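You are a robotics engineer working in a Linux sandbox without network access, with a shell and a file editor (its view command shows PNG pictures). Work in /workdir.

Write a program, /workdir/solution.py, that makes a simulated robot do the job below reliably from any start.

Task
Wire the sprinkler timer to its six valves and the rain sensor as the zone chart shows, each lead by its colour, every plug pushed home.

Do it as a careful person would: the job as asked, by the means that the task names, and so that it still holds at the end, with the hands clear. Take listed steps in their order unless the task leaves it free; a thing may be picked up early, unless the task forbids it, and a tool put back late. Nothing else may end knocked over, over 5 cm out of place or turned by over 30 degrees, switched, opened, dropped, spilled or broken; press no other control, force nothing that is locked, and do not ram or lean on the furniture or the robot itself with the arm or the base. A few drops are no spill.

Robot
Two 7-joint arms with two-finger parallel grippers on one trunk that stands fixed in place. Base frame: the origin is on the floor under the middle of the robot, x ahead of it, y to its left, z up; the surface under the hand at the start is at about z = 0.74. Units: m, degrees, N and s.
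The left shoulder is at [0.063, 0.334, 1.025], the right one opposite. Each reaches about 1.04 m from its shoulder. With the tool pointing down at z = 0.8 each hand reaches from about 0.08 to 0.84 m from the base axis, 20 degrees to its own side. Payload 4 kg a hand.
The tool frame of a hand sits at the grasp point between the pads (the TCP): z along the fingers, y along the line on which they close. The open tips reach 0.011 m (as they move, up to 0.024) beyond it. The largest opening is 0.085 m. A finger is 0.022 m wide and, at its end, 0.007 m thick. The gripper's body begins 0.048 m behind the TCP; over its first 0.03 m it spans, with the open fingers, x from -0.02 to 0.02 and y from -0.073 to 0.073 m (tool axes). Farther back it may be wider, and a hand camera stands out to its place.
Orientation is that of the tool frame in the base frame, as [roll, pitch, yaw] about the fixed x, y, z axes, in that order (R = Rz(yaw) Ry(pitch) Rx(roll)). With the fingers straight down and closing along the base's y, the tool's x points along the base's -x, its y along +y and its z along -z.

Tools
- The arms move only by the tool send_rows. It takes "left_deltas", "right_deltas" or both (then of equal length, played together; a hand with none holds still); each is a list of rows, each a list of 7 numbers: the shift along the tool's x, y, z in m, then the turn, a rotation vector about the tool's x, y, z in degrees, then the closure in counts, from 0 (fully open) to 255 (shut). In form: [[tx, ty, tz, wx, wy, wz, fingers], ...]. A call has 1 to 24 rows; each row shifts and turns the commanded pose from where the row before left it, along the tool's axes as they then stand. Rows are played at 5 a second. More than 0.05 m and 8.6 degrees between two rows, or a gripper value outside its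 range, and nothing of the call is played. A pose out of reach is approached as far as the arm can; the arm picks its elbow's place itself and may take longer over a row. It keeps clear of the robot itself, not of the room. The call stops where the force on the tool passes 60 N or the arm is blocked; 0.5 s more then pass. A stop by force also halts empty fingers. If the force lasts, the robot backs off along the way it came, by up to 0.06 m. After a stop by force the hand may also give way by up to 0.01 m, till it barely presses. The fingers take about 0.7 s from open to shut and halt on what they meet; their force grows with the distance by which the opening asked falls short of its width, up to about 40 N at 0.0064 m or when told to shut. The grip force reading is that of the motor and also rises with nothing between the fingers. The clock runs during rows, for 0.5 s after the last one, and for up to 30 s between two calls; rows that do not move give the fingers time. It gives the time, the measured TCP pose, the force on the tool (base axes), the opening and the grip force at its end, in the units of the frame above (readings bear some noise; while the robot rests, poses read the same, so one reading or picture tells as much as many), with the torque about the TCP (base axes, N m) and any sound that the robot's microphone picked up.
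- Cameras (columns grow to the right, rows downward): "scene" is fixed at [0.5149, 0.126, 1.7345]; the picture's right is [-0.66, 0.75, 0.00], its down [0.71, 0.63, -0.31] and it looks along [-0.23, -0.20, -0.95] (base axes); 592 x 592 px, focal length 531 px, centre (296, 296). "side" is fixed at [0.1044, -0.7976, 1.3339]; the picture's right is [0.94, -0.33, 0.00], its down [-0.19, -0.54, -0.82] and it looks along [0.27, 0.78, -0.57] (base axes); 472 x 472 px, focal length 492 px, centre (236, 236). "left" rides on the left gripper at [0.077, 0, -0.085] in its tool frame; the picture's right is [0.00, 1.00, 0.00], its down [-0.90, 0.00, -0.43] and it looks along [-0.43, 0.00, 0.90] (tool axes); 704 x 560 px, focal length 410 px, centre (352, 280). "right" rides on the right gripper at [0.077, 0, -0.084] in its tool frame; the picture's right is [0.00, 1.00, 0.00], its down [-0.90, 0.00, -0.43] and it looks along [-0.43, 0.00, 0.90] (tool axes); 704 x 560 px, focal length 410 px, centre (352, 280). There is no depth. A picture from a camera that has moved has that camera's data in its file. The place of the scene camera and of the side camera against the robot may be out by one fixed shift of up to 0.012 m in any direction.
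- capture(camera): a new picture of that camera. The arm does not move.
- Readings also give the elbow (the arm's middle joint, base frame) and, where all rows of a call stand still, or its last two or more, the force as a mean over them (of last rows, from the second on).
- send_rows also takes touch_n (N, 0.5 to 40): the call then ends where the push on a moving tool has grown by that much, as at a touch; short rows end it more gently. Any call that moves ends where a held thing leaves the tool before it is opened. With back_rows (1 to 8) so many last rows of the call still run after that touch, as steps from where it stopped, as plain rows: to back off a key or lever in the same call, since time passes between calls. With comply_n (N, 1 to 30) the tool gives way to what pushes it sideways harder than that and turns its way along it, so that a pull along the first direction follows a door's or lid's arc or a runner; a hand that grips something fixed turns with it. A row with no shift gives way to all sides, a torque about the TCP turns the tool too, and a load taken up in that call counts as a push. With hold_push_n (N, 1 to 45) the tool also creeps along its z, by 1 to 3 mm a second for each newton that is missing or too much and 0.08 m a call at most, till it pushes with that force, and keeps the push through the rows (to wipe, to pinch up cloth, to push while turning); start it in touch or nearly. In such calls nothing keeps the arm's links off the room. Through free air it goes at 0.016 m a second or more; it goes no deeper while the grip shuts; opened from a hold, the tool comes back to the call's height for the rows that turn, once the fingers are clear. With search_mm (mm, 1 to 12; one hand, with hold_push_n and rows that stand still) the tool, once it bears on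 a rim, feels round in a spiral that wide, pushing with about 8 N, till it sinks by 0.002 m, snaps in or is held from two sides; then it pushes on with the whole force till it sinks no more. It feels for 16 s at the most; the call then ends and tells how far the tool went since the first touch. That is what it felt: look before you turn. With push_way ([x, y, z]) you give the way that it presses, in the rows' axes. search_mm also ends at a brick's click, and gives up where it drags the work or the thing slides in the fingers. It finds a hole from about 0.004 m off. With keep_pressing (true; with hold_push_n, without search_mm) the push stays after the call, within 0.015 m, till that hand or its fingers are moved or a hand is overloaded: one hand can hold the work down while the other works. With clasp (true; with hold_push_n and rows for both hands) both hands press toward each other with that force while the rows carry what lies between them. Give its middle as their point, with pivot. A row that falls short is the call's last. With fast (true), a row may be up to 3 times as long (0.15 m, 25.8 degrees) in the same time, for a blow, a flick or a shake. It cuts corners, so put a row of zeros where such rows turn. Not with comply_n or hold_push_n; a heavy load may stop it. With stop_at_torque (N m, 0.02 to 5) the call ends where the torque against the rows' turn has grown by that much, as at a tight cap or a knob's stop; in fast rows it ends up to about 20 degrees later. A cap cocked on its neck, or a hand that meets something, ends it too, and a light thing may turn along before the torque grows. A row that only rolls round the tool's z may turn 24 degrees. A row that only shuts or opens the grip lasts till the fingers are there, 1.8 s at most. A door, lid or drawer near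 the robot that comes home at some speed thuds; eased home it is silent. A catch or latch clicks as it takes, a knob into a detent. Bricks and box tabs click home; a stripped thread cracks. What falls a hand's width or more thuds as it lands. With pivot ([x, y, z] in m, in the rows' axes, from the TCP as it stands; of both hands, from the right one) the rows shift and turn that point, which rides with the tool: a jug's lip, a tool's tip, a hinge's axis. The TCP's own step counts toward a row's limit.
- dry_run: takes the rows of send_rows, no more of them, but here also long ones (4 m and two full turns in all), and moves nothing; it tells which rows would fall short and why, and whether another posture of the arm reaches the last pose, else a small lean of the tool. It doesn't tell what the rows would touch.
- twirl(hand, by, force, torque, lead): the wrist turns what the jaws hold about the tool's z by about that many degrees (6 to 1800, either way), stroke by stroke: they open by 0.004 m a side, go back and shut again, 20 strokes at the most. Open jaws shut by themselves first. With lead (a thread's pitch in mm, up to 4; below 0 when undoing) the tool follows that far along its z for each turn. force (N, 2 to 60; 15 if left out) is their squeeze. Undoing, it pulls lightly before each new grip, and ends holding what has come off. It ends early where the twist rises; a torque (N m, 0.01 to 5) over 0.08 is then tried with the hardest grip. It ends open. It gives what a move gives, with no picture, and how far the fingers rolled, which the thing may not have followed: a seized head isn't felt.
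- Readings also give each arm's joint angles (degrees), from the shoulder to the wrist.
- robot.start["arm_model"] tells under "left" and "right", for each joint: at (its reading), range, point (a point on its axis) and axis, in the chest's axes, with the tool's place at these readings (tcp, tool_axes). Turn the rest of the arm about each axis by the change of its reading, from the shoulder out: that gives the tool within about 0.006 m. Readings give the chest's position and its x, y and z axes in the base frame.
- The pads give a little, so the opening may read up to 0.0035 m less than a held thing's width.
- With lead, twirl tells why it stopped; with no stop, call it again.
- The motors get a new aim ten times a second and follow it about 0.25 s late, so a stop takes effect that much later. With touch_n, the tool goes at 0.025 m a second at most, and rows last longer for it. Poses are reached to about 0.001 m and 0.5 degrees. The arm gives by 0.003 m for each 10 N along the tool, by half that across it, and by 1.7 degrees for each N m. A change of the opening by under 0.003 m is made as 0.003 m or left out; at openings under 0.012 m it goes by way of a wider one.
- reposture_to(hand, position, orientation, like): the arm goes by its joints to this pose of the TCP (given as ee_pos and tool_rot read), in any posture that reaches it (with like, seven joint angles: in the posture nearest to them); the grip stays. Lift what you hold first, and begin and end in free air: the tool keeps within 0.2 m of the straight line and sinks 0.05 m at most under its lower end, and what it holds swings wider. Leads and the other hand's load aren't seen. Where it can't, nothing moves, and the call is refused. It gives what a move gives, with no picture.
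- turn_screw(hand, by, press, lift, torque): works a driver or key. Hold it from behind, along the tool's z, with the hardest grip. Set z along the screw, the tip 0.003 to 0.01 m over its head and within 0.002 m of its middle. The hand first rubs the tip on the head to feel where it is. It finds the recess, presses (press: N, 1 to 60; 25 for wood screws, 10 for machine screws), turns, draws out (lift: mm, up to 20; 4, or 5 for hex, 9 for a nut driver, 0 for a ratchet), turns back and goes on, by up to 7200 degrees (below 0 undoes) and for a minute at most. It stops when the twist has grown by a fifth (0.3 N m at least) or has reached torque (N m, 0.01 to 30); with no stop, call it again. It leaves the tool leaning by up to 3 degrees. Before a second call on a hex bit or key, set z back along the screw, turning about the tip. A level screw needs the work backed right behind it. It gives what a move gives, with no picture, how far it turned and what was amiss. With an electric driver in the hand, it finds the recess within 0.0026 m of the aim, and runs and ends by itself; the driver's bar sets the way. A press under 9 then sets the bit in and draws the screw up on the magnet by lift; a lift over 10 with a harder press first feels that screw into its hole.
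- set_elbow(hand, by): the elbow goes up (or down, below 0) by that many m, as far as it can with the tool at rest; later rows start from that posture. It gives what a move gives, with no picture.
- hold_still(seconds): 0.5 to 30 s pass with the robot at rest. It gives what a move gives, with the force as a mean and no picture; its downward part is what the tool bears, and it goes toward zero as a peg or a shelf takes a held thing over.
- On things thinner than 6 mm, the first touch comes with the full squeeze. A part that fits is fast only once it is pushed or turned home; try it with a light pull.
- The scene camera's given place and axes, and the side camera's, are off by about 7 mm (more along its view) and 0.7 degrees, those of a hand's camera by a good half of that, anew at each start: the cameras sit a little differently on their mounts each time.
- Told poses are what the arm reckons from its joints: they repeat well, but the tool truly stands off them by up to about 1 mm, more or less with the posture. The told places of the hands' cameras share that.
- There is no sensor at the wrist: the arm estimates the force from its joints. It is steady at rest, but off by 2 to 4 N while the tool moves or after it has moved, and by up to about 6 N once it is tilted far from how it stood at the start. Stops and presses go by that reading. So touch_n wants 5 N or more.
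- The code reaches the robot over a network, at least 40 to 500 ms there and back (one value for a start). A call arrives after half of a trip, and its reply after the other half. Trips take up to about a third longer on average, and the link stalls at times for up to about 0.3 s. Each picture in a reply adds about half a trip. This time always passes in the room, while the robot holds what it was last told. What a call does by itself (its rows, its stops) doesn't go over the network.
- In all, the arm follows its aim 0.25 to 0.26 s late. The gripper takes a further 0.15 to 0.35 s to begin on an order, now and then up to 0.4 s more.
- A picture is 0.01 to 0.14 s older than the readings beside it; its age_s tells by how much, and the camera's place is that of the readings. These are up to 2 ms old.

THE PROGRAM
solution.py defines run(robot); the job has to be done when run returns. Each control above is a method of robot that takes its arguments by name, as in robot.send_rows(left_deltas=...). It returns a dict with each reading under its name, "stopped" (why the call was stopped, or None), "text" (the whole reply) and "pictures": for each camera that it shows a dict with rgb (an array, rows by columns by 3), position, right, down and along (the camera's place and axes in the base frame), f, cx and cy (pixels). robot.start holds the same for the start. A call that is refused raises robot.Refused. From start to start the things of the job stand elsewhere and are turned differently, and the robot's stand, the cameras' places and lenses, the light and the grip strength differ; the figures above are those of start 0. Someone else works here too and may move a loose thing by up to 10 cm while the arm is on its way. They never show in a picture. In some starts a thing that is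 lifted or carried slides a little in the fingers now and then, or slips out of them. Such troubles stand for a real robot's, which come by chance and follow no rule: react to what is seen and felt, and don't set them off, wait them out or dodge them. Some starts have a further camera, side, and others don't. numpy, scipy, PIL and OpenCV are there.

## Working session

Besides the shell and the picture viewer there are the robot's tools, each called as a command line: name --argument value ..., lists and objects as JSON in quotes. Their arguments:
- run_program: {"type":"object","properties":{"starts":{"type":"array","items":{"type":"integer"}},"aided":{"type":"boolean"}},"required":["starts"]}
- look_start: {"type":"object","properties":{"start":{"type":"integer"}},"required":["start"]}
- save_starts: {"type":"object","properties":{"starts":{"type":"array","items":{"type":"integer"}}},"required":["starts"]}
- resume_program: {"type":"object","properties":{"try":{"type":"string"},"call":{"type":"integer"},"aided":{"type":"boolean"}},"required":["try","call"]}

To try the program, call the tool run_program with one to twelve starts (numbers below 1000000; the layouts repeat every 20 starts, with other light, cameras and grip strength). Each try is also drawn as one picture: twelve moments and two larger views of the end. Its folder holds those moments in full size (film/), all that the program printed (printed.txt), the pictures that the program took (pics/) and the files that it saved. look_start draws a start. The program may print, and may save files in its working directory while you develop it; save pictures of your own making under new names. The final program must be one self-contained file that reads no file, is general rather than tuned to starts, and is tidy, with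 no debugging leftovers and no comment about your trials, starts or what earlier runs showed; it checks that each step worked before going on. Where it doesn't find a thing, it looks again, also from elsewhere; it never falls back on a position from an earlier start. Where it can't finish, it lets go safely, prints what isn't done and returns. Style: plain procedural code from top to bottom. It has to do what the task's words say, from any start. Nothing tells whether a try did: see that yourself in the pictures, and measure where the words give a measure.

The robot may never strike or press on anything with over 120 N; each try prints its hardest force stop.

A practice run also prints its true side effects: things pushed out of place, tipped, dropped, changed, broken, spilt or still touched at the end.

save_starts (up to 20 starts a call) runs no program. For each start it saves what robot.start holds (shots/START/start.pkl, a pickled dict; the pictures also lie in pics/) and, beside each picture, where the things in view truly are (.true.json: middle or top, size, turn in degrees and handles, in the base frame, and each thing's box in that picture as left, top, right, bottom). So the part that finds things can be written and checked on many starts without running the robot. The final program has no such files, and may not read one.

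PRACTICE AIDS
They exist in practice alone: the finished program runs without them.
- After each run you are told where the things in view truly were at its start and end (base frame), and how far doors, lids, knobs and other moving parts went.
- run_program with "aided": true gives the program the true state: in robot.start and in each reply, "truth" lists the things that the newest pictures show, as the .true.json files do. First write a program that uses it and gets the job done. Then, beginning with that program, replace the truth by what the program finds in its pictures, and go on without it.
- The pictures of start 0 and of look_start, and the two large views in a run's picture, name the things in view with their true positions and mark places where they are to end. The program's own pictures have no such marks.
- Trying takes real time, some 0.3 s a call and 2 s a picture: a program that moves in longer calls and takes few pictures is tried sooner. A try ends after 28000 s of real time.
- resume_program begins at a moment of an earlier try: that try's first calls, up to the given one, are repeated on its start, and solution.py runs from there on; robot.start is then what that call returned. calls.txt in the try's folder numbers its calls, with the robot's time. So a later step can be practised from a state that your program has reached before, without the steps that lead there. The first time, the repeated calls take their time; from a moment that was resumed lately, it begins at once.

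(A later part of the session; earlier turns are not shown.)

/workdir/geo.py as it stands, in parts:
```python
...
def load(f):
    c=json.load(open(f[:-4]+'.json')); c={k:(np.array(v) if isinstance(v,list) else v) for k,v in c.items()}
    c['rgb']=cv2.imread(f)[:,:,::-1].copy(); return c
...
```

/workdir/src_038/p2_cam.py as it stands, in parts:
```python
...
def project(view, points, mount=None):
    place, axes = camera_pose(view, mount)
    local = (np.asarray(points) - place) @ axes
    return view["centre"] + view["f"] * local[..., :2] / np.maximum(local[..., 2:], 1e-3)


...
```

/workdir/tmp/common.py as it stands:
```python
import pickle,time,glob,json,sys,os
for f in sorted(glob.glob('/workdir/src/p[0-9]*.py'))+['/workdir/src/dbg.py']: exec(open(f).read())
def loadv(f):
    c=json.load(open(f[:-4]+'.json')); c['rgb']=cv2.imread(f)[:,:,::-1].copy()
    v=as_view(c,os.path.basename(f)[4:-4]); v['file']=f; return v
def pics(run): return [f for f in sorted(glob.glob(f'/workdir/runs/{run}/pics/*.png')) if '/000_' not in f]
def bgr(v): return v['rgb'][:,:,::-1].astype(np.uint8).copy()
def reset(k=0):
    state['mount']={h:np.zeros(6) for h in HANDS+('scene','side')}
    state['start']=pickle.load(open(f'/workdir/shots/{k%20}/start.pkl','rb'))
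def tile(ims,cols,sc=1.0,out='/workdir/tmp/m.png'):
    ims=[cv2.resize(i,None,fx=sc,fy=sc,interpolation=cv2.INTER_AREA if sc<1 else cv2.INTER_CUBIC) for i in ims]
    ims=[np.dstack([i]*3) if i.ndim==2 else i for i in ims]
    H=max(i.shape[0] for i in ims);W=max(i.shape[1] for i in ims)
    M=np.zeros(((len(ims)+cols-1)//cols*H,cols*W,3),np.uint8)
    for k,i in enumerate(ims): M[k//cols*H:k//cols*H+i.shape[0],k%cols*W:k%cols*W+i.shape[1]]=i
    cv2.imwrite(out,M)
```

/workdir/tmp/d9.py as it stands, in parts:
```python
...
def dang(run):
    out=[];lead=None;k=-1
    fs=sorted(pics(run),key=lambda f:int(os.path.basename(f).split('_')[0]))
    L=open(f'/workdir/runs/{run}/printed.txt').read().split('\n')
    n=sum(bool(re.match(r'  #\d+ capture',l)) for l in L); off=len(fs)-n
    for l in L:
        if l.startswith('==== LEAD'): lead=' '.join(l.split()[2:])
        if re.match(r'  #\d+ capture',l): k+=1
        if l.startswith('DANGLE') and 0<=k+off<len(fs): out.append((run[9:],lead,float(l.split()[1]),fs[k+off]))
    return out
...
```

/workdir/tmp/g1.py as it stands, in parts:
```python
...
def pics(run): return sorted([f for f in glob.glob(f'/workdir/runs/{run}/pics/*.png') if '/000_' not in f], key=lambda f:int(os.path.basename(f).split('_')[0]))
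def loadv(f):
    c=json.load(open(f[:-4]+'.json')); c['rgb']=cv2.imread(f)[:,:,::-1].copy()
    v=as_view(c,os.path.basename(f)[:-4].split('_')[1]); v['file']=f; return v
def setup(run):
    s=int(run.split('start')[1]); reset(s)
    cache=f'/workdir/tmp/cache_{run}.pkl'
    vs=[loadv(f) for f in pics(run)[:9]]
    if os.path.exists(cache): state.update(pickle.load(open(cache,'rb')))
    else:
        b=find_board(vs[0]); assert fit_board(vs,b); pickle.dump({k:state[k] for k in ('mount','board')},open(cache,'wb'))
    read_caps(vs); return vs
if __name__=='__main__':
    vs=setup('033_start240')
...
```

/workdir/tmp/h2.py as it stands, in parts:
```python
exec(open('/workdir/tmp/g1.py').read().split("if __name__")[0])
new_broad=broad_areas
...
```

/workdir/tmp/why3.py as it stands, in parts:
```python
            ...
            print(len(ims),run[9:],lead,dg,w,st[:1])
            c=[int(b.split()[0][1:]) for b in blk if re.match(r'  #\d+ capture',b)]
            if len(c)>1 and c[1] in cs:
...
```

View /workdir/tmp/m.png

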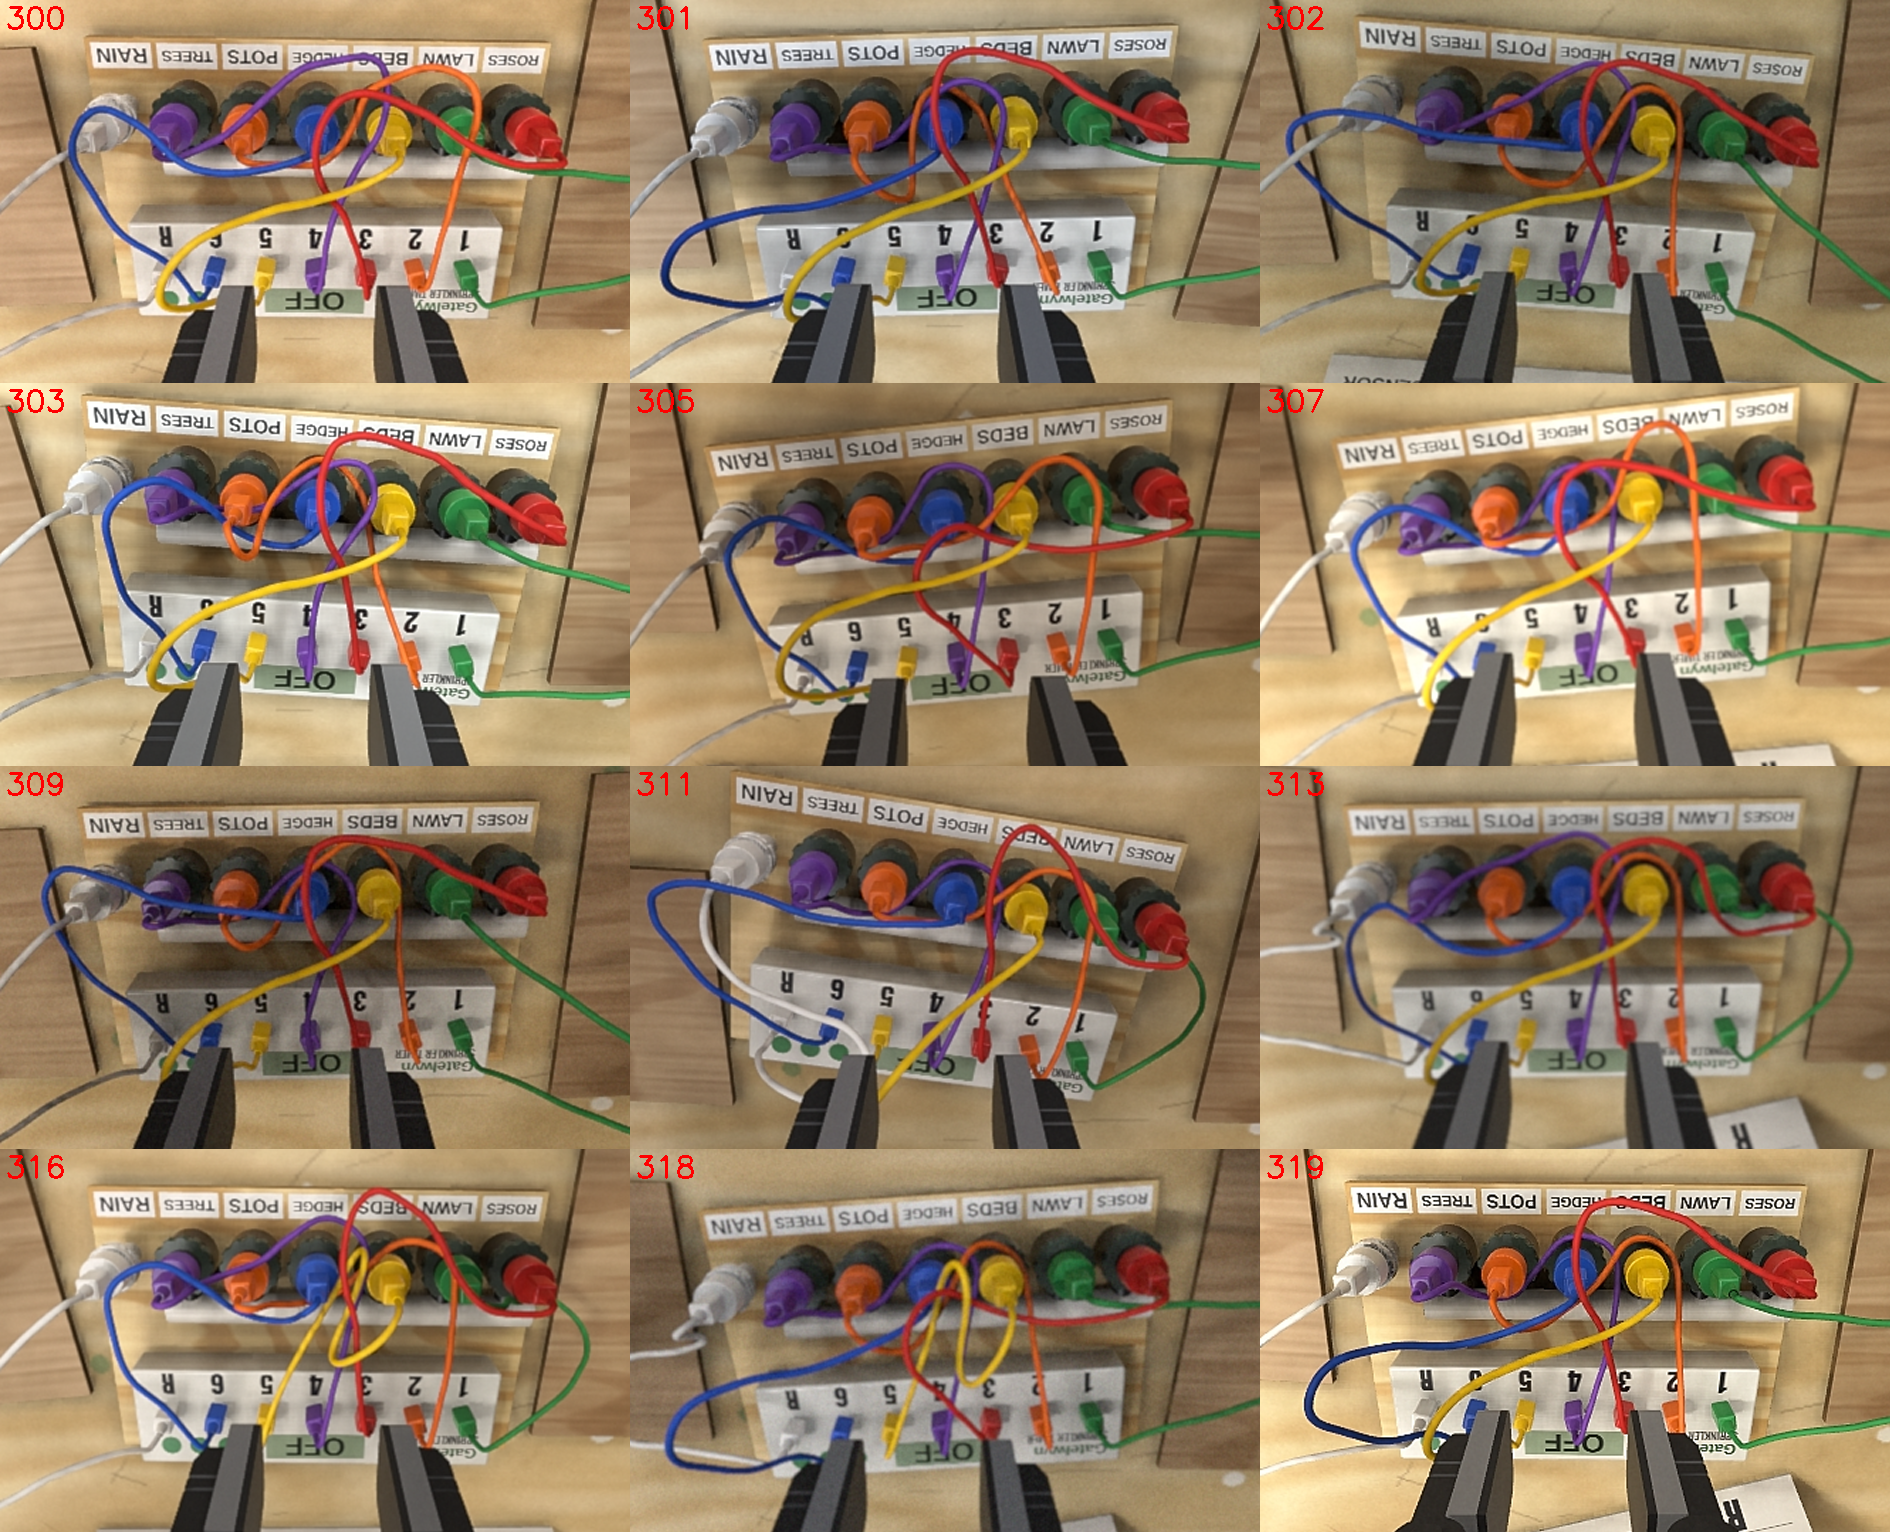

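```bash
cd /workdir; cat > tmp/h3.py <<'E'
exec(open('/workdir/tmp/g1.py').read().split("if __name__")[0])
run='038_start303'; setup(run); ims=[]
P=np.array([0.316,-0.18,0.822])
for f in pics(run)[20:]:
    v=loadv(f); px=project(v,P); d=np.linalg.norm(v['place']-P)
    loc=(P-v['place'])@v['axes']
    if loc[2]>0.05 and 30<px[0]<674 and 30<px[1]<530 and d<0.42:
        s=410/loc[2]*0.045
        M=np.array([[160/s,0,160-px[0]*160/s],[0,160/s,160-px[1]*160/s]])
        im=cv2.warpAffine(bgr(v),M,(320,320),flags=cv2.INTER_CUBIC)
        cv2.putText(im,os.path.basename(f)[:-4],(3,18),0,0.6,(255,255,255),2); ims.append(im)
print(len(ims)); tile(ims[-30:],6,1.0)
E
python tmp/h3.py; ls runs/038_start303/film; ls runs/038_start303/pics | grep png | tr '\n' ' '
```

```text
16
00_0s.png
01_57s.png
02_117s.png
03_184s.png
04_290s.png
05_410s.png
06_636s.png
07_878s.png
08_1084s.png
09_1272s.png
10_1567s.png
11_1753s.png
000_left.png 000_right.png 000_scene.png 000_side.png 006_left.png 010_left.png 014_left.png 018_left.png 022_left.png 029_right.png 033_right.png 037_right.png 041_right.png 045_right.png 051_left.png 058_right.png 061_right.png 065_right.png 068_right.png 086_right.png 092_right.png 100_left.png 148_left.png 187_right.png 191_right.png 194_right.png 211_right.png 216_right.png 223_left.png 268_left.png 305_right.png 308_right.png 311_right.png 328_right.png 333_right.png 340_left.png 384_left.png 435_left.png 439_left.png 442_left.png 457_left.png 462_left.png 468_right.png 509_right.png 542_left.png 545_left.png 548_left.png 563_left.png 568_left.png 575_right.png 617_right.png 652_left.png 656_left.png 659_left.png 673_left.png 679_left.png 685_right.png 726_right.png 761_left.png 765_left.png 768_left.png 782_left.png 787_left.png 794_right.png 836_right.png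 881_left.png 885_left.png 
```

View /workdir/tmp/m.png

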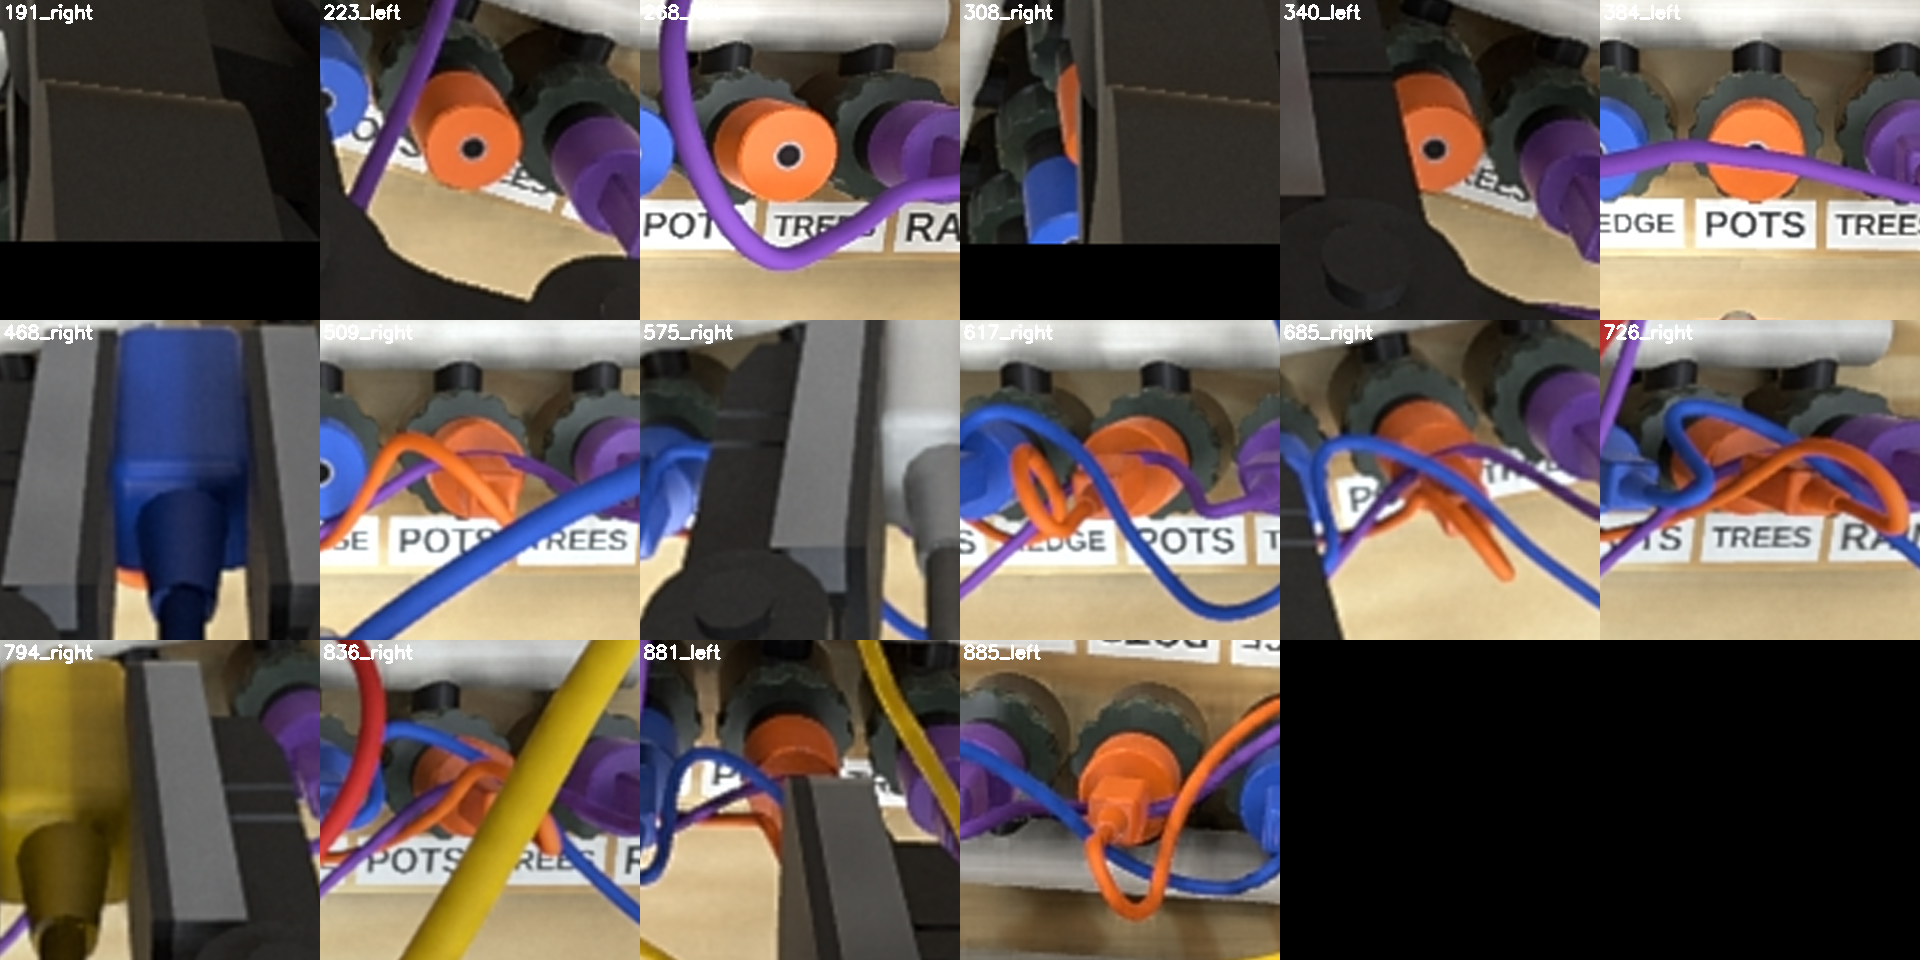

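```bash
cd /workdir; cat > tmp/h4.py <<'E'
import re,glob,numpy as np,pickle
T=[]
for f in sorted(glob.glob('/workdir/runs/0[123]*/printed.txt')):
    run=f.split('/')[-2]
    if int(run[:3])<17: continue
    cur=None; col=step=None
    for l in open(f):
        if l.startswith('==== LEAD'): col=l.split()[2]
        if l.startswith('-- '): step=l.split()[1]
        if l.startswith('AIM'): cur=[]; continue
        m=re.match(r'  #\d+ \S+ send \w \[(.*?)\] \[.*?\] F \[(.*?)\]',l)
        if m and cur is not None:
            cur.append((float(m[1].split(',')[2]),float(m[2].split(',')[2]),'snap' in l))
        if l.startswith('SEAT') and cur:
            d=float(l.split('depth')[1]); rim=cur[-1][0]+d/1000
            T.append(dict(run=run,col=col,step=step,home='True' in l,d=d,tr=[(round((rim-z)*1000,1),F,s) for z,F,s in cur])); cur=None
pickle.dump(T,open('/workdir/tmp/T.pkl','wb'))
H=[t for t in T if t['home']]
print(len(T),len(H)); print(np.percentile([t['d'] for t in H],[0,1,5,25,50,75,95,100]))
print('rest force',np.percentile([t['tr'][-1][1] for t in H],[0,1,5,50,95,99,100]))
print('snap force',np.percentile([[x[1] for x in t['tr'] if x[2]][0] for t in H],[0,1,5,50,95,99,100]))
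print('max force',np.percentile([max(x[1] for x in t['tr']) for t in H],[0,1,5,50,95,99,100]))
fmt=lambda t:f"{t['run']} {t['col']} {t['step']} {t['home']} "+' '.join(f"{d}/{F:.0f}{'*' if s else ''}" for d,F,s in t['tr'])
print('--- shallow homes')
for t in sorted(H,key=lambda t:t['d'])[:12]: print(fmt(t))
print('--- deep non-homes')
for t in T:
    if not t['home'] and t['d']>3: print(fmt(t))
print('--- hardest')
for t in sorted(H,key=lambda t:-max(x[1] for x in t['tr']))[:10]: print(fmt(t))
print('--- typical')
for t in H[::40]: print(fmt(t))
E
python tmp/h4.py | cut -c1-260; grep -n capture runs/038_start303/calls.txt | sed -n 30,36p
```

```text
286:286 636.2 s capture
291:291 656.1 s capture
297:297 676.2 s capture
339:339 746.7 s capture
389:389 820.7 s capture
392:392 830.7 s capture
395:395 840.0 s captureTraceback (most recent call last):
  File "/workdir/tmp/h4.py", line 15, in <module>
    d=float(l.split('depth')[1]); rim=cur[-1][0]+d/1000
            ~~~~~~~~~~~~~~~~^^^
IndexError: list index out of range
```

View /workdir/runs/038_start303/film.png

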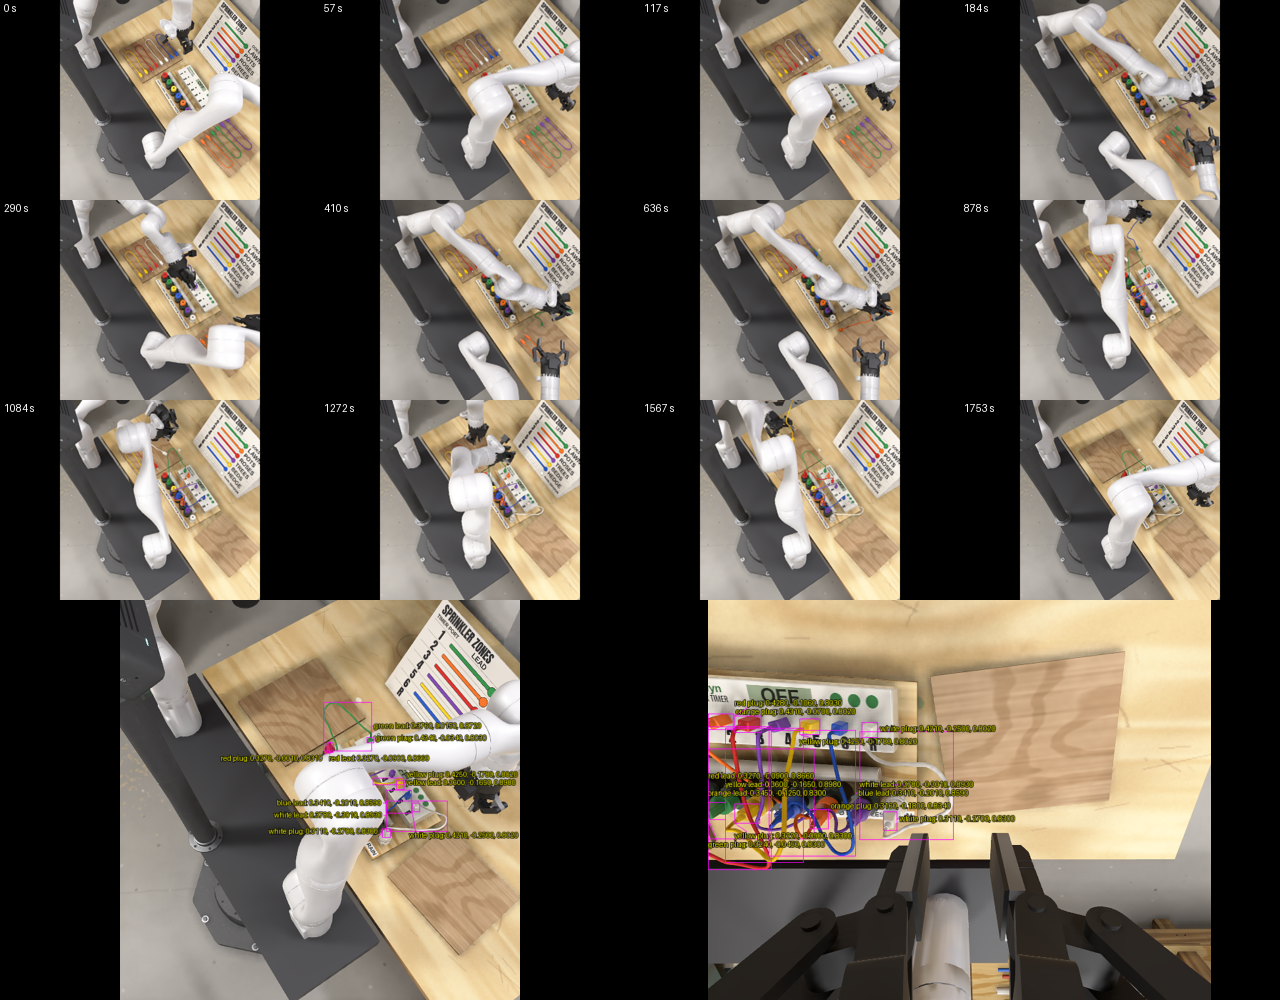

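```bash
cd /workdir; sed -i "s/if l.startswith('SEAT') and cur:/if l.startswith('SEAT') and cur and 'depth' in l:/" tmp/h4.py; python tmp/h4.py | cut -c1-260; sed -n 338,390p runs/038_start303/calls.txt | awk '{printf "%s:%s:%s ",$1,$2,substr($4,1,4)}'
```

```text
743 630
[ 7.3    8.329  9.     9.2    9.4    9.5   10.    14.   ]
rest force [-3.6   -2.142 -1.     1.1    3.7    4.742  9.   ]
snap force [ 6.9    7.658  8.5   13.85  19.555 23.136 41.2  ]
max force [ 8.1    9.829 11.3   16.9   23.5   25.855 44.9  ]
--- shallow homes
023_start109 white plug_valve True 0.7/0 1.7/4 3.3/7 3.8/8 4.5/13 5.6/16 7.2/16 7.2/21 8.4/24* 9.1/28 7.3/5
030_start8 purple plug_port True -0.5/4 0.2/6 1.1/7 1.4/10 2.3/12 2.8/14 3.5/18 4.0/19 7.4/16* 7.9/20 7.9/2
023_start116 purple plug_port True -0.2/3 0.9/6 1.8/7 2.6/8 3.1/11 3.7/14 4.2/16 8.1/14* 8.1/17 8.1/1
021_start107 red plug_port True 0.0/4 1.0/5 1.6/8 2.5/11 2.9/13 3.6/15 3.9/18 4.4/21 4.6/23 5.2/26 5.6/30 8.3/27* 8.3/31 8.3/6
030_start0 purple plug_port True -0.3/1 0.6/3 1.6/5 2.8/7 3.3/10 3.7/11 4.2/14 8.0/11* 8.2/13 8.3/1
030_start0 blue plug_port True -0.6/4 0.3/5 2.4/6 3.2/8 4.0/10 4.8/14 6.6/13 8.3/13* 8.3/17 8.3/3
030_start6 blue plug_port True 0.3/3 1.5/4 2.4/6 3.3/8 4.0/11 5.7/11 7.7/11* 8.3/14 8.3/-0
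024_start133 purple plug_port True 0.9/0 1.7/2 2.7/3 3.1/5 3.5/7 4.3/9 4.7/11 5.2/14 6.5/14 8.3/15* 8.4/18 8.4/-1
030_start1 purple plug_port True 0.4/2 1.1/3 2.0/5 3.2/7 3.6/10 3.7/12 4.5/14 4.7/16 8.0/17* 8.5/20 8.5/2
030_start2 blue plug_port True -0.2/0 1.2/3 2.3/5 2.9/8 4.0/11 4.8/14 7.2/14 8.5/14* 8.5/19 8.5/2
021_start105 purple plug_port True -0.5/2 0.0/4 1.0/6 1.6/7 1.7/9 2.8/11 3.2/14 3.5/16 3.8/18 4.4/20 8.6/18* 8.7/19 8.6/1
032_start12 orange plug_port True 0.7/-0 1.8/2 2.9/5 3.8/8 4.4/11 4.9/13 6.9/14 8.6/15* 8.7/18 8.7/2
--- deep non-homes
021_start106 blue plug_valve False 0.8/1 2.2/2 3.0/4 4.4/8 5.1/9 5.8/11 6.5/14 7.8/15 7.8/20 7.8/24 6.2/4
023_start116 yellow plug_valve False 0.2/-1 1.5/1 2.0/6 2.6/8 3.1/12 4.0/12 4.2/15 4.4/19 4.9/22 5.4/25 5.7/28 6.9/29 7.0/33 7.1/36 7.2/40 7.2/0
024_start131 yellow plug_valve False 0.0/-1 1.5/1 2.6/3 3.4/4 4.1/7 5.0/8 5.7/11 7.2/11 7.2/15 7.2/19 5.6/2
024_start131 yellow plug_valve False 0.5/0 1.8/1 3.1/4 3.8/6 4.7/8 5.4/10 6.4/12 6.9/15 8.1/16 8.3/20 8.5/23 8.5/4
026_start11 blue plug_valve False 0.7/1 0.7/4 0.7/8 6.0/2 6.0/6 6.0/9 6.0/12 6.0/16 6.0/0
026_start11 blue plug_valve False 1.2/1 3.0/1 3.2/4 3.5/6 6.7/5 6.8/8 7.5/9 8.2/10 11.6/8 11.2/2
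026_start6 purple plug_port False 0.4/2 1.2/4 1.6/7 2.1/8 2.6/11 2.7/15 2.8/18 3.2/21 3.2/0
026_start6 purple plug_port False 0.4/-0 1.3/2 1.9/4 2.1/8 2.2/10 2.3/14 2.5/17 2.9/20 3.3/21 3.5/25 4.7/28 5.5/29 6.5/31 7.7/32 8.7/34 9.8/36 11.5/36 13.1/36 14.4/38 14.9/42 15.4/44 18.1/44 18.1/46 18.1/49 18.3/52 18.3/0
026_start6 purple plug_port False 0.0/1 1.1/2 1.6/5 1.9/8 2.0/11 2.1/14 2.2/18 2.3/20 3.0/23 3.1/26 3.1/30 3.1/33 3.1/37 3.2/40 3.3/43 4.4/45 5.2/48 5.5/51 5.5/1
028_start2 blue plug_valve False 0.4/2 1.2/4 2.6/7 3.1/10 3.2/15 3.6/19 3.6/1
--- hardest
025_start4 green plug_port True 0.1/3 1.0/6 2.3/10 2.6/11 2.7/15 2.7/20 2.7/24 2.7/28 3.3/31 3.3/34 4.0/38 4.0/43 4.6/45 13.9/29* 13.9/32 13.9/1
028_start2 blue plug_valve True 0.3/0 1.0/3 2.2/5 2.7/10 3.1/14 3.4/18 4.1/22 4.6/26 5.3/30 5.6/33 7.6/33 7.7/39 8.0/43 10.3/41* 11.0/44 11.1/1
026_start4 red plug_port True 0.5/1 1.4/4 2.0/5 3.0/8 3.8/9 4.0/13 4.3/16 4.9/19 5.2/21 5.2/25 5.6/27 8.0/26 8.1/30 8.1/33 8.1/37 8.1/40 8.1/44 14.0/38* 14.0/41 14.0/1
021_start107 red plug_port True 0.0/4 1.0/5 1.6/8 2.5/11 2.9/13 3.6/15 3.9/18 4.4/21 4.6/23 5.2/26 5.6/30 8.3/27* 8.3/31 8.3/6
021_start105 yellow plug_valve True -0.3/3 1.2/6 2.3/8 2.6/11 3.7/13 4.0/17 4.5/21 4.9/23 5.5/27 7.0/26 8.8/28* 8.9/30 8.9/4
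023_start109 white plug_valve True 0.7/0 1.7/4 3.3/7 3.8/8 4.5/13 5.6/16 7.2/16 7.2/21 8.4/24* 9.1/28 7.3/5
030_start12 blue plug_valve True -0.2/-0 0.8/2 1.5/5 2.6/8 3.1/10 3.8/13 4.3/17 4.6/20 5.1/22 5.4/25 8.8/24* 8.8/26 8.8/1
023_start117 yellow plug_port True -0.3/-1 1.1/2 1.8/6 2.5/8 3.8/10 4.0/13 4.4/15 4.9/20 5.3/22 9.5/20* 9.6/26 9.6/3
028_start7 purple plug_valve True 0.7/1 1.8/3 2.5/6 3.3/9 4.4/11 4.8/13 5.4/17 5.9/20 8.2/20 9.9/22* 9.9/26 9.9/1
023_start116 yellow plug_valve True 0.8/0 1.3/3 2.0/7 2.6/8 3.2/9 3.4/12 4.0/16 4.5/19 4.9/22 5.2/25 8.5/21* 9.1/25 9.1/-2
--- typical
020_start101 None None True 0.4/0 0.8/3 2.0/5 2.9/7 3.6/9 4.5/12 5.0/14 5.4/16 8.7/15* 9.4/17 9.4/9
021_start107 red plug_valve True 0.4/3 1.2/6 2.0/7 2.7/9 3.8/12 4.4/13 5.1/15 6.6/15 9.4/15* 9.4/18 9.4/3
023_start110 red plug_valve True 0.6/2 1.2/3 2.6/5 3.5/8 4.0/10 4.6/12 5.3/15 7.3/16 9.0/16* 9.5/19 9.5/5
023_start113 white plug_valve True 0.4/-0 1.6/4 2.8/6 3.5/9 4.7/10 6.5/12 8.3/11* 9.2/14 9.2/1
023_start116 blue plug_valve True 0.7/2 1.6/1 2.3/6 3.5/8 3.8/10 4.3/13 5.1/14 7.7/12 9.3/13* 9.3/15 9.3/0
023_start119 blue plug_valve True 0.9/1 1.7/3 2.7/6 3.3/9 4.0/12 5.0/16 5.5/19 8.0/17 9.7/18* 9.8/23 9.8/1
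024_start122 orange plug_valve True 0.6/1 1.6/3 2.4/5 3.3/6 3.7/8 4.5/11 5.1/12 7.3/13 8.4/13* 9.3/15 9.3/1
024_start129 green plug_valve True 0.4/0 2.2/2 3.3/5 4.2/7 5.0/10 7.0/10 9.0/10* 9.4/13 9.4/2
024_start133 purple plug_valve True 0.6/0 0.9/3 1.4/4 2.0/6 2.5/9 3.7/11 3.9/12 4.4/15 5.1/18 9.3/15* 9.3/17 9.3/3
024_start137 yellow plug_valve True 0.2/1 1.2/2 2.5/5 3.0/8 4.2/10 4.7/13 5.3/15 8.4/12* 9.6/14 9.6/-0
025_start14 white plug_port True 0.2/0 1.3/2 1.9/5 2.6/8 3.7/10 4.1/13 4.6/17 4.9/19 5.4/22 9.6/18* 9.6/22 9.6/1
026_start4 purple plug_port True 0.0/2 1.1/4 2.4/6 3.6/8 4.2/10 5.4/12 7.2/12 9.0/14* 9.1/17 9.1/4
028_start6 blue plug_valve True -0.1/-0 1.8/2 2.6/4 3.9/6 4.9/9 7.4/9 9.2/9* 9.6/11 9.6/2
030_start12 red plug_port True 0.6/1 1.1/3 2.3/3 2.8/7 4.2/9 4.5/11 4.9/15 5.4/16 9.2/14* 9.2/18 9.2/2
030_start8 blue plug_port True 0.5/-1 1.3/1 2.5/3 3.0/4 4.1/6 5.0/9 5.5/11 7.4/12 9.0/12* 9.3/16 9.3/0
032_start0 green plug_valve True 0.5/1 1.7/2 2.3/3 3.8/6 4.5/9 5.1/11 5.6/14 8.1/14* 9.3/15 9.3/2
338:746.4:send 339:746.7:capt 340:749.7:send 341:751.9:send 342:752.9:send 343:753.9:send 344:755.0:send 345:756.0:send 346:757.0:send 347:758.0:send 348:759.0:send 349:760.0:send 350:761.0:send 351:762.0:send 352:763.0:send 353:764.1:send 354:772.1:send 355:773.1:send 356:774.1:send 357:775.1:send 358:776.1:send 359:777.1:send 360:778.2:send 361:779.2:send 362:780.4:send 363:781.4:send 364:782.4:send 365:783.4:send 366:784.4:send 367:785.4:send 368:786.5:send 369:787.5:send 370:788.5:send 371:789.5:send 372:790.5:send 373:791.6:send 374:792.6:send 375:793.6:send 376:794.7:send 377:795.7:send 378:796.7:send 379:797.7:send 380:798.7:send 381:799.7:send 382:801.6:send 383:804.1:send 384:807.9:send 385:812.3:send 386:816.0:repo 387:819.4:repo 388:820.4:send 389:820.7:capt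 390:823.3:send 
```

```bash
cd /workdir; for v in 021 023 024 026 027; do echo "=== $v"; sed -n '/^def press/,/^def shed/p' src_$v/p7_steps.py | head -24; grep -n "press(robot, hand" src_$v/p7_steps.py; done | cut -c1-150
```

```text
=== 021
def press(robot, hand, lowest, firm_below=0):
    """Press down in short, yielding steps till the plug snaps home or sinks no more, then ease off.

    Below the height firm_below, the press goes on up to its full force even where the plug has stopped."""
    step = {hand + "_deltas": [[0, 0, 0.002, 0, 0, 0, SHUT]], "comply_n": 3}
    idle, trace, home = state["reading"][hand + "_contact_force"][2], [], False
    aimed = height = pose(hand)[0][2]
    while has_plug(hand) and height > lowest:
        push = note(robot.send_rows(**step))[hand + "_contact_force"][2] - idle
        aimed, height = aimed - 0.002, pose(hand)[0][2]
        stalled = any(3 < old < push - 7 and then - height < 0.00007 * (push - old) for then, old in trace)
        trace.append((height, push))
        if home or push > 50 or state["reading"]["stopped"]:
            home = home or heard("snap")
            break
        home = heard("snap")
        if stalled and height > firm_below and not home:
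            break
    if not state["reading"]["stopped"]:
        note(robot.send_rows(**{hand + "_deltas": [[0, 0, float(aimed - height), 0, 0, 0, SHUT]]}))
    return home


def shed_leads(robot, hand, pitch):
92:def press(robot, hand, lowest, firm_below=0):
127:    if press(robot, hand, place[2] - 0.012):
141:        home = press(robot, hand, rim - 0.02, rim - 0.0015 if attempt >= 2 else 0)
=== 023
def press(robot, hand, lowest, firm_below=0):
    """Press down in short, yielding steps till the plug snaps home or sinks no more, then ease off.

    Below the height firm_below, the press goes on up to its full force even where the plug has stopped."""
    step = {hand + "_deltas": [[0, 0, 0.002, 0, 0, 0, SHUT]], "comply_n": 3}
    idle, trace, home = state["reading"][hand + "_contact_force"][2], [], False
    aimed = height = pose(hand)[0][2]
    while has_plug(hand) and height > lowest:
        push = note(robot.send_rows(**step))[hand + "_contact_force"][2] - idle
        aimed, height = aimed - 0.002, pose(hand)[0][2]
        stalled = any(3 < old < push - 7 and then - height < 0.00007 * (push - old) for then, old in trace)
        trace.append((height, push))
        if home or push > 50 or state["reading"]["stopped"]:
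            home = home or heard("snap")
            break
        home = heard("snap")
        if stalled and height > firm_below and not home:
            break
    if not state["reading"]["stopped"]:
        note(robot.send_rows(**{hand + "_deltas": [[0, 0, float(aimed - height), 0, 0, 0, SHUT]]}))
    return home


def shed_leads(robot, hand, pitch):
93:def press(robot, hand, lowest, firm_below=0):
128:    if press(robot, hand, place[2] - 0.012):
142:        home = press(robot, hand, rim - 0.02, rim - 0.0015 if attempt >= 2 else 0)
=== 024
def press(robot, hand, lowest, firm_below=0):
    """Press down in short, yielding steps till the plug snaps home or sinks no more, then ease off.

    Below the height firm_below, the press goes on up to its full force even where the plug has stopped."""
    step = {hand + "_deltas": [[0, 0, 0.002, 0, 0, 0, SHUT]], "comply_n": 3}
    idle, trace, home = state["reading"][hand + "_contact_force"][2], [], False
    aimed = height = pose(hand)[0][2]
    while has_plug(hand) and height > lowest:
        push = note(robot.send_rows(**step))[hand + "_contact_force"][2] - idle
        aimed, height = aimed - 0.002, pose(hand)[0][2]
        stalled = any(3 < old < push - 7 and then - height < 0.00007 * (push - old) for then, old in trace)
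        trace.append((height, push))
        if home or push > 50 or state["reading"]["stopped"]:
            home = home or heard("snap")
            break
        home = heard("snap")
        if stalled and height > firm_below and not home:
            break
    if not state["reading"]["stopped"]:
        note(robot.send_rows(**{hand + "_deltas": [[0, 0, float(aimed - height), 0, 0, 0, SHUT]]}))
    return home


def shed_leads(robot, hand, pitch):
93:def press(robot, hand, lowest, firm_below=0):
128:    if press(robot, hand, place[2] - 0.012):
142:        home = press(robot, hand, rim - 0.02, rim - 0.0015 if attempt >= 2 else 0)
=== 026
def press(robot, hand, lowest, firm_below=0):
    """Press down in short, yielding steps till the plug snaps home or sinks no more, then ease off.

    Below the height firm_below, the press goes on up to its full force even where the plug has stopped."""
    step = {hand + "_deltas": [[0, 0, 0.002, 0, 0, 0, SHUT]], "comply_n": 3}
    idle, trace, home = state["reading"][hand + "_contact_force"][2], [], False
    aimed = height = pose(hand)[0][2]
    while has_plug(hand) and height > lowest:
        push = note(robot.send_rows(**step))[hand + "_contact_force"][2] - idle
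        aimed, height = aimed - 0.002, pose(hand)[0][2]
        stalled = any(3 < old < push - 7 and then - height < 0.00007 * (push - old) for then, old in trace)
        trace.append((height, push))
        if home or push > 50 or state["reading"]["stopped"]:
            home = home or heard("snap")
            break
        home = heard("snap")
        if stalled and height > firm_below and not home:
            break
    if not state["reading"]["stopped"]:
        note(robot.send_rows(**{hand + "_deltas": [[0, 0, float(aimed - height), 0, 0, 0, SHUT]]}))
    return home


def shed_leads(robot, hand, pitch):
93:def press(robot, hand, lowest, firm_below=0):
128:    if press(robot, hand, place[2] - 0.012):
142:        home = press(robot, hand, rim - 0.02, rim - (0.0065 if attempt < 2 else 0.0015))
=== 027
def press(robot, hand, lowest, firm_below=0):
    """Press down in short, yielding steps till the plug snaps home or sinks no more, then ease off.

    Below the height firm_below, the press goes on up to its full force even where the plug has stopped."""
    step = {hand + "_deltas": [[0, 0, 0.002, 0, 0, 0, SHUT]], "comply_n": 3}
    idle, trace, home = state["reading"][hand + "_contact_force"][2], [], False
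    aimed = height = pose(hand)[0][2]
    while has_plug(hand) and height > lowest:
        push = note(robot.send_rows(**step))[hand + "_contact_force"][2] - idle
        aimed, height = aimed - 0.002, pose(hand)[0][2]
        stalled = any(3 < old < push - 7 and then - height < 0.00007 * (push - old) for then, old in trace)
        trace.append((height, push))
        if home or push > 50 or state["reading"]["stopped"]:
            home = home or heard("snap")
            break
        home = heard("snap")
        if stalled and height > firm_below and not home:
            break
    if not state["reading"]["stopped"]:
        note(robot.send_rows(**{hand + "_deltas": [[0, 0, float(aimed - height), 0, 0, 0, SHUT]]}))
    return home


def shed_leads(robot, hand, pitch):
93:def press(robot, hand, lowest, firm_below=0):
128:    if press(robot, hand, place[2] - 0.012):
142:        home = press(robot, hand, rim - 0.02, rim - (0.0065 if attempt < 2 else 0.0015))
```

```bash
cd /workdir; python - <<'E'
import pickle
T=pickle.load(open('tmp/T.pkl','rb'))
fmt=lambda t:f"{t['run']} {t['col']} {t['step']} {t['home']} "+' '.join(f"{d}/{F:.0f}{'*' if s else ''}" for d,F,s in t['tr'])
for k in (('021_start106','blue'),('023_start116','yellow'),('024_start131','yellow'),('023_start109','white'),('026_start11','blue'),('028_start2','blue')):
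    for t in T:
        if (t['run'],t['col'])==k and 'valve' in t['step']: print(fmt(t))
    print()
# homes with a plateau before the snap
print('plateau homes')
for t in T:
    if t['home']:
        tr=t['tr']; k=[i for i,x in enumerate(tr) if x[2]][0]
        pl=[(a,b) for i,a in enumerate(tr[:k]) for b in tr[i+1:k] if a[0]>5.9 and b[1]-a[1]>3 and b[0]-a[0]<0.07*(b[1]-a[1])]
        if pl: print(fmt(t))
E
```

```text
021_start106 blue plug_valve False 0.8/1 2.2/2 3.0/4 4.4/8 5.1/9 5.8/11 6.5/14 7.8/15 7.8/20 7.8/24 6.2/4
021_start106 blue plug_valve True 0.6/0 1.8/3 2.8/4 4.0/7 4.7/8 5.7/12 8.0/12 9.7/11* 10.0/16 10.0/1

023_start116 yellow plug_valve False 0.2/-1 1.5/1 2.0/6 2.6/8 3.1/12 4.0/12 4.2/15 4.4/19 4.9/22 5.4/25 5.7/28 6.9/29 7.0/33 7.1/36 7.2/40 7.2/0
023_start116 yellow plug_valve False 0.5/0 0.5/4 0.5/7 0.5/11 0.6/-0
023_start116 yellow plug_valve False 0.0/1 0.0/5 0.0/9 0.0/13 0.0/-0
023_start116 yellow plug_valve False 0.2/2 0.2/6 0.2/10 0.2/14 0.2/1
023_start116 yellow plug_valve True 0.8/0 1.3/3 2.0/7 2.6/8 3.2/9 3.4/12 4.0/16 4.5/19 4.9/22 5.2/25 8.5/21* 9.1/25 9.1/-2

024_start131 yellow plug_valve False 0.0/-1 1.5/1 2.6/3 3.4/4 4.1/7 5.0/8 5.7/11 7.2/11 7.2/15 7.2/19 5.6/2
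024_start131 yellow plug_valve False 0.5/0 1.8/1 3.1/4 3.8/6 4.7/8 5.4/10 6.4/12 6.9/15 8.1/16 8.3/20 8.5/23 8.5/4
024_start131 yellow plug_valve True 0.8/0 1.7/2 2.8/4 3.5/6 4.3/8 5.0/11 6.0/13 6.9/14 7.2/17 7.2/21 8.3/13* 9.5/22 9.5/-1

023_start109 white plug_valve True 0.7/0 1.7/4 3.3/7 3.8/8 4.5/13 5.6/16 7.2/16 7.2/21 8.4/24* 9.1/28 7.3/5

026_start11 blue plug_valve False 0.0/2 0.0/6 0.0/10 0.1/13 0.1/16 -0.7/0
026_start11 blue plug_valve False 0.7/1 0.7/4 0.7/8 6.0/2 6.0/6 6.0/9 6.0/12 6.0/16 6.0/0
026_start11 blue plug_valve False 1.2/1 3.0/1 3.2/4 3.5/6 6.7/5 6.8/8 7.5/9 8.2/10 11.6/8 11.2/2
026_start11 blue plug_valve True 0.2/0 1.4/3 2.4/4 3.6/8 4.2/9 4.7/11 5.6/14 9.3/10* 9.6/12 9.6/3

028_start2 blue plug_valve False 0.4/2 1.2/4 2.6/7 3.1/10 3.2/15 3.6/19 3.6/1
028_start2 blue plug_valve True 0.3/0 1.0/3 2.2/5 2.7/10 3.1/14 3.4/18 4.1/22 4.6/26 5.3/30 5.6/33 7.6/33 7.7/39 8.0/43 10.3/41* 11.0/44 11.1/1

plateau homes
023_start109 white plug_valve True 0.7/0 1.7/4 3.3/7 3.8/8 4.5/13 5.6/16 7.2/16 7.2/21 8.4/24* 9.1/28 7.3/5
024_start131 yellow plug_valve True 0.8/0 1.7/2 2.8/4 3.5/6 4.3/8 5.0/11 6.0/13 6.9/14 7.2/17 7.2/21 8.3/13* 9.5/22 9.5/-1
026_start4 red plug_port True 0.5/1 1.4/4 2.0/5 3.0/8 3.8/9 4.0/13 4.3/16 4.9/19 5.2/21 5.2/25 5.6/27 8.0/26 8.1/30 8.1/33 8.1/37 8.1/40 8.1/44 14.0/38* 14.0/41 14.0/1
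028_start2 blue plug_valve True 0.3/0 1.0/3 2.2/5 2.7/10 3.1/14 3.4/18 4.1/22 4.6/26 5.3/30 5.6/33 7.6/33 7.7/39 8.0/43 10.3/41* 11.0/44 11.1/1
```

```bash
cd /workdir; cat > tmp/h5.py <<'E'
exec(open('/workdir/tmp/g1.py').read().split("if __name__")[0])
import re
ims=[]
for run,col in (('021_start106','blue'),('023_start116','yellow'),('024_start131','yellow'),('023_start109','white'),('026_start11','blue'),('028_start2','blue')):
    fs=pics(run); k=-1; c=st=None
    for l in open(f'runs/{run}/printed.txt'):
        if l.startswith('==== LEAD'): c=l.split()[2]
        if l.startswith('-- '): st=l.split()[1]
        if re.match(r'  #\d+ capture',l):
            k+=1
            if c==col and st=='plug_valve' and k<len(fs):
                im=cv2.imread(fs[k])[130:530,152:552].copy(); cv2.putText(im,run[:3]+run[9:]+' '+os.path.basename(fs[k])[:-4],(3,18),0,0.6,(255,255,255),2); ims.append(im)
tile(ims,6,0.8)
E
python tmp/h5.py
```

```text
(no output)
```

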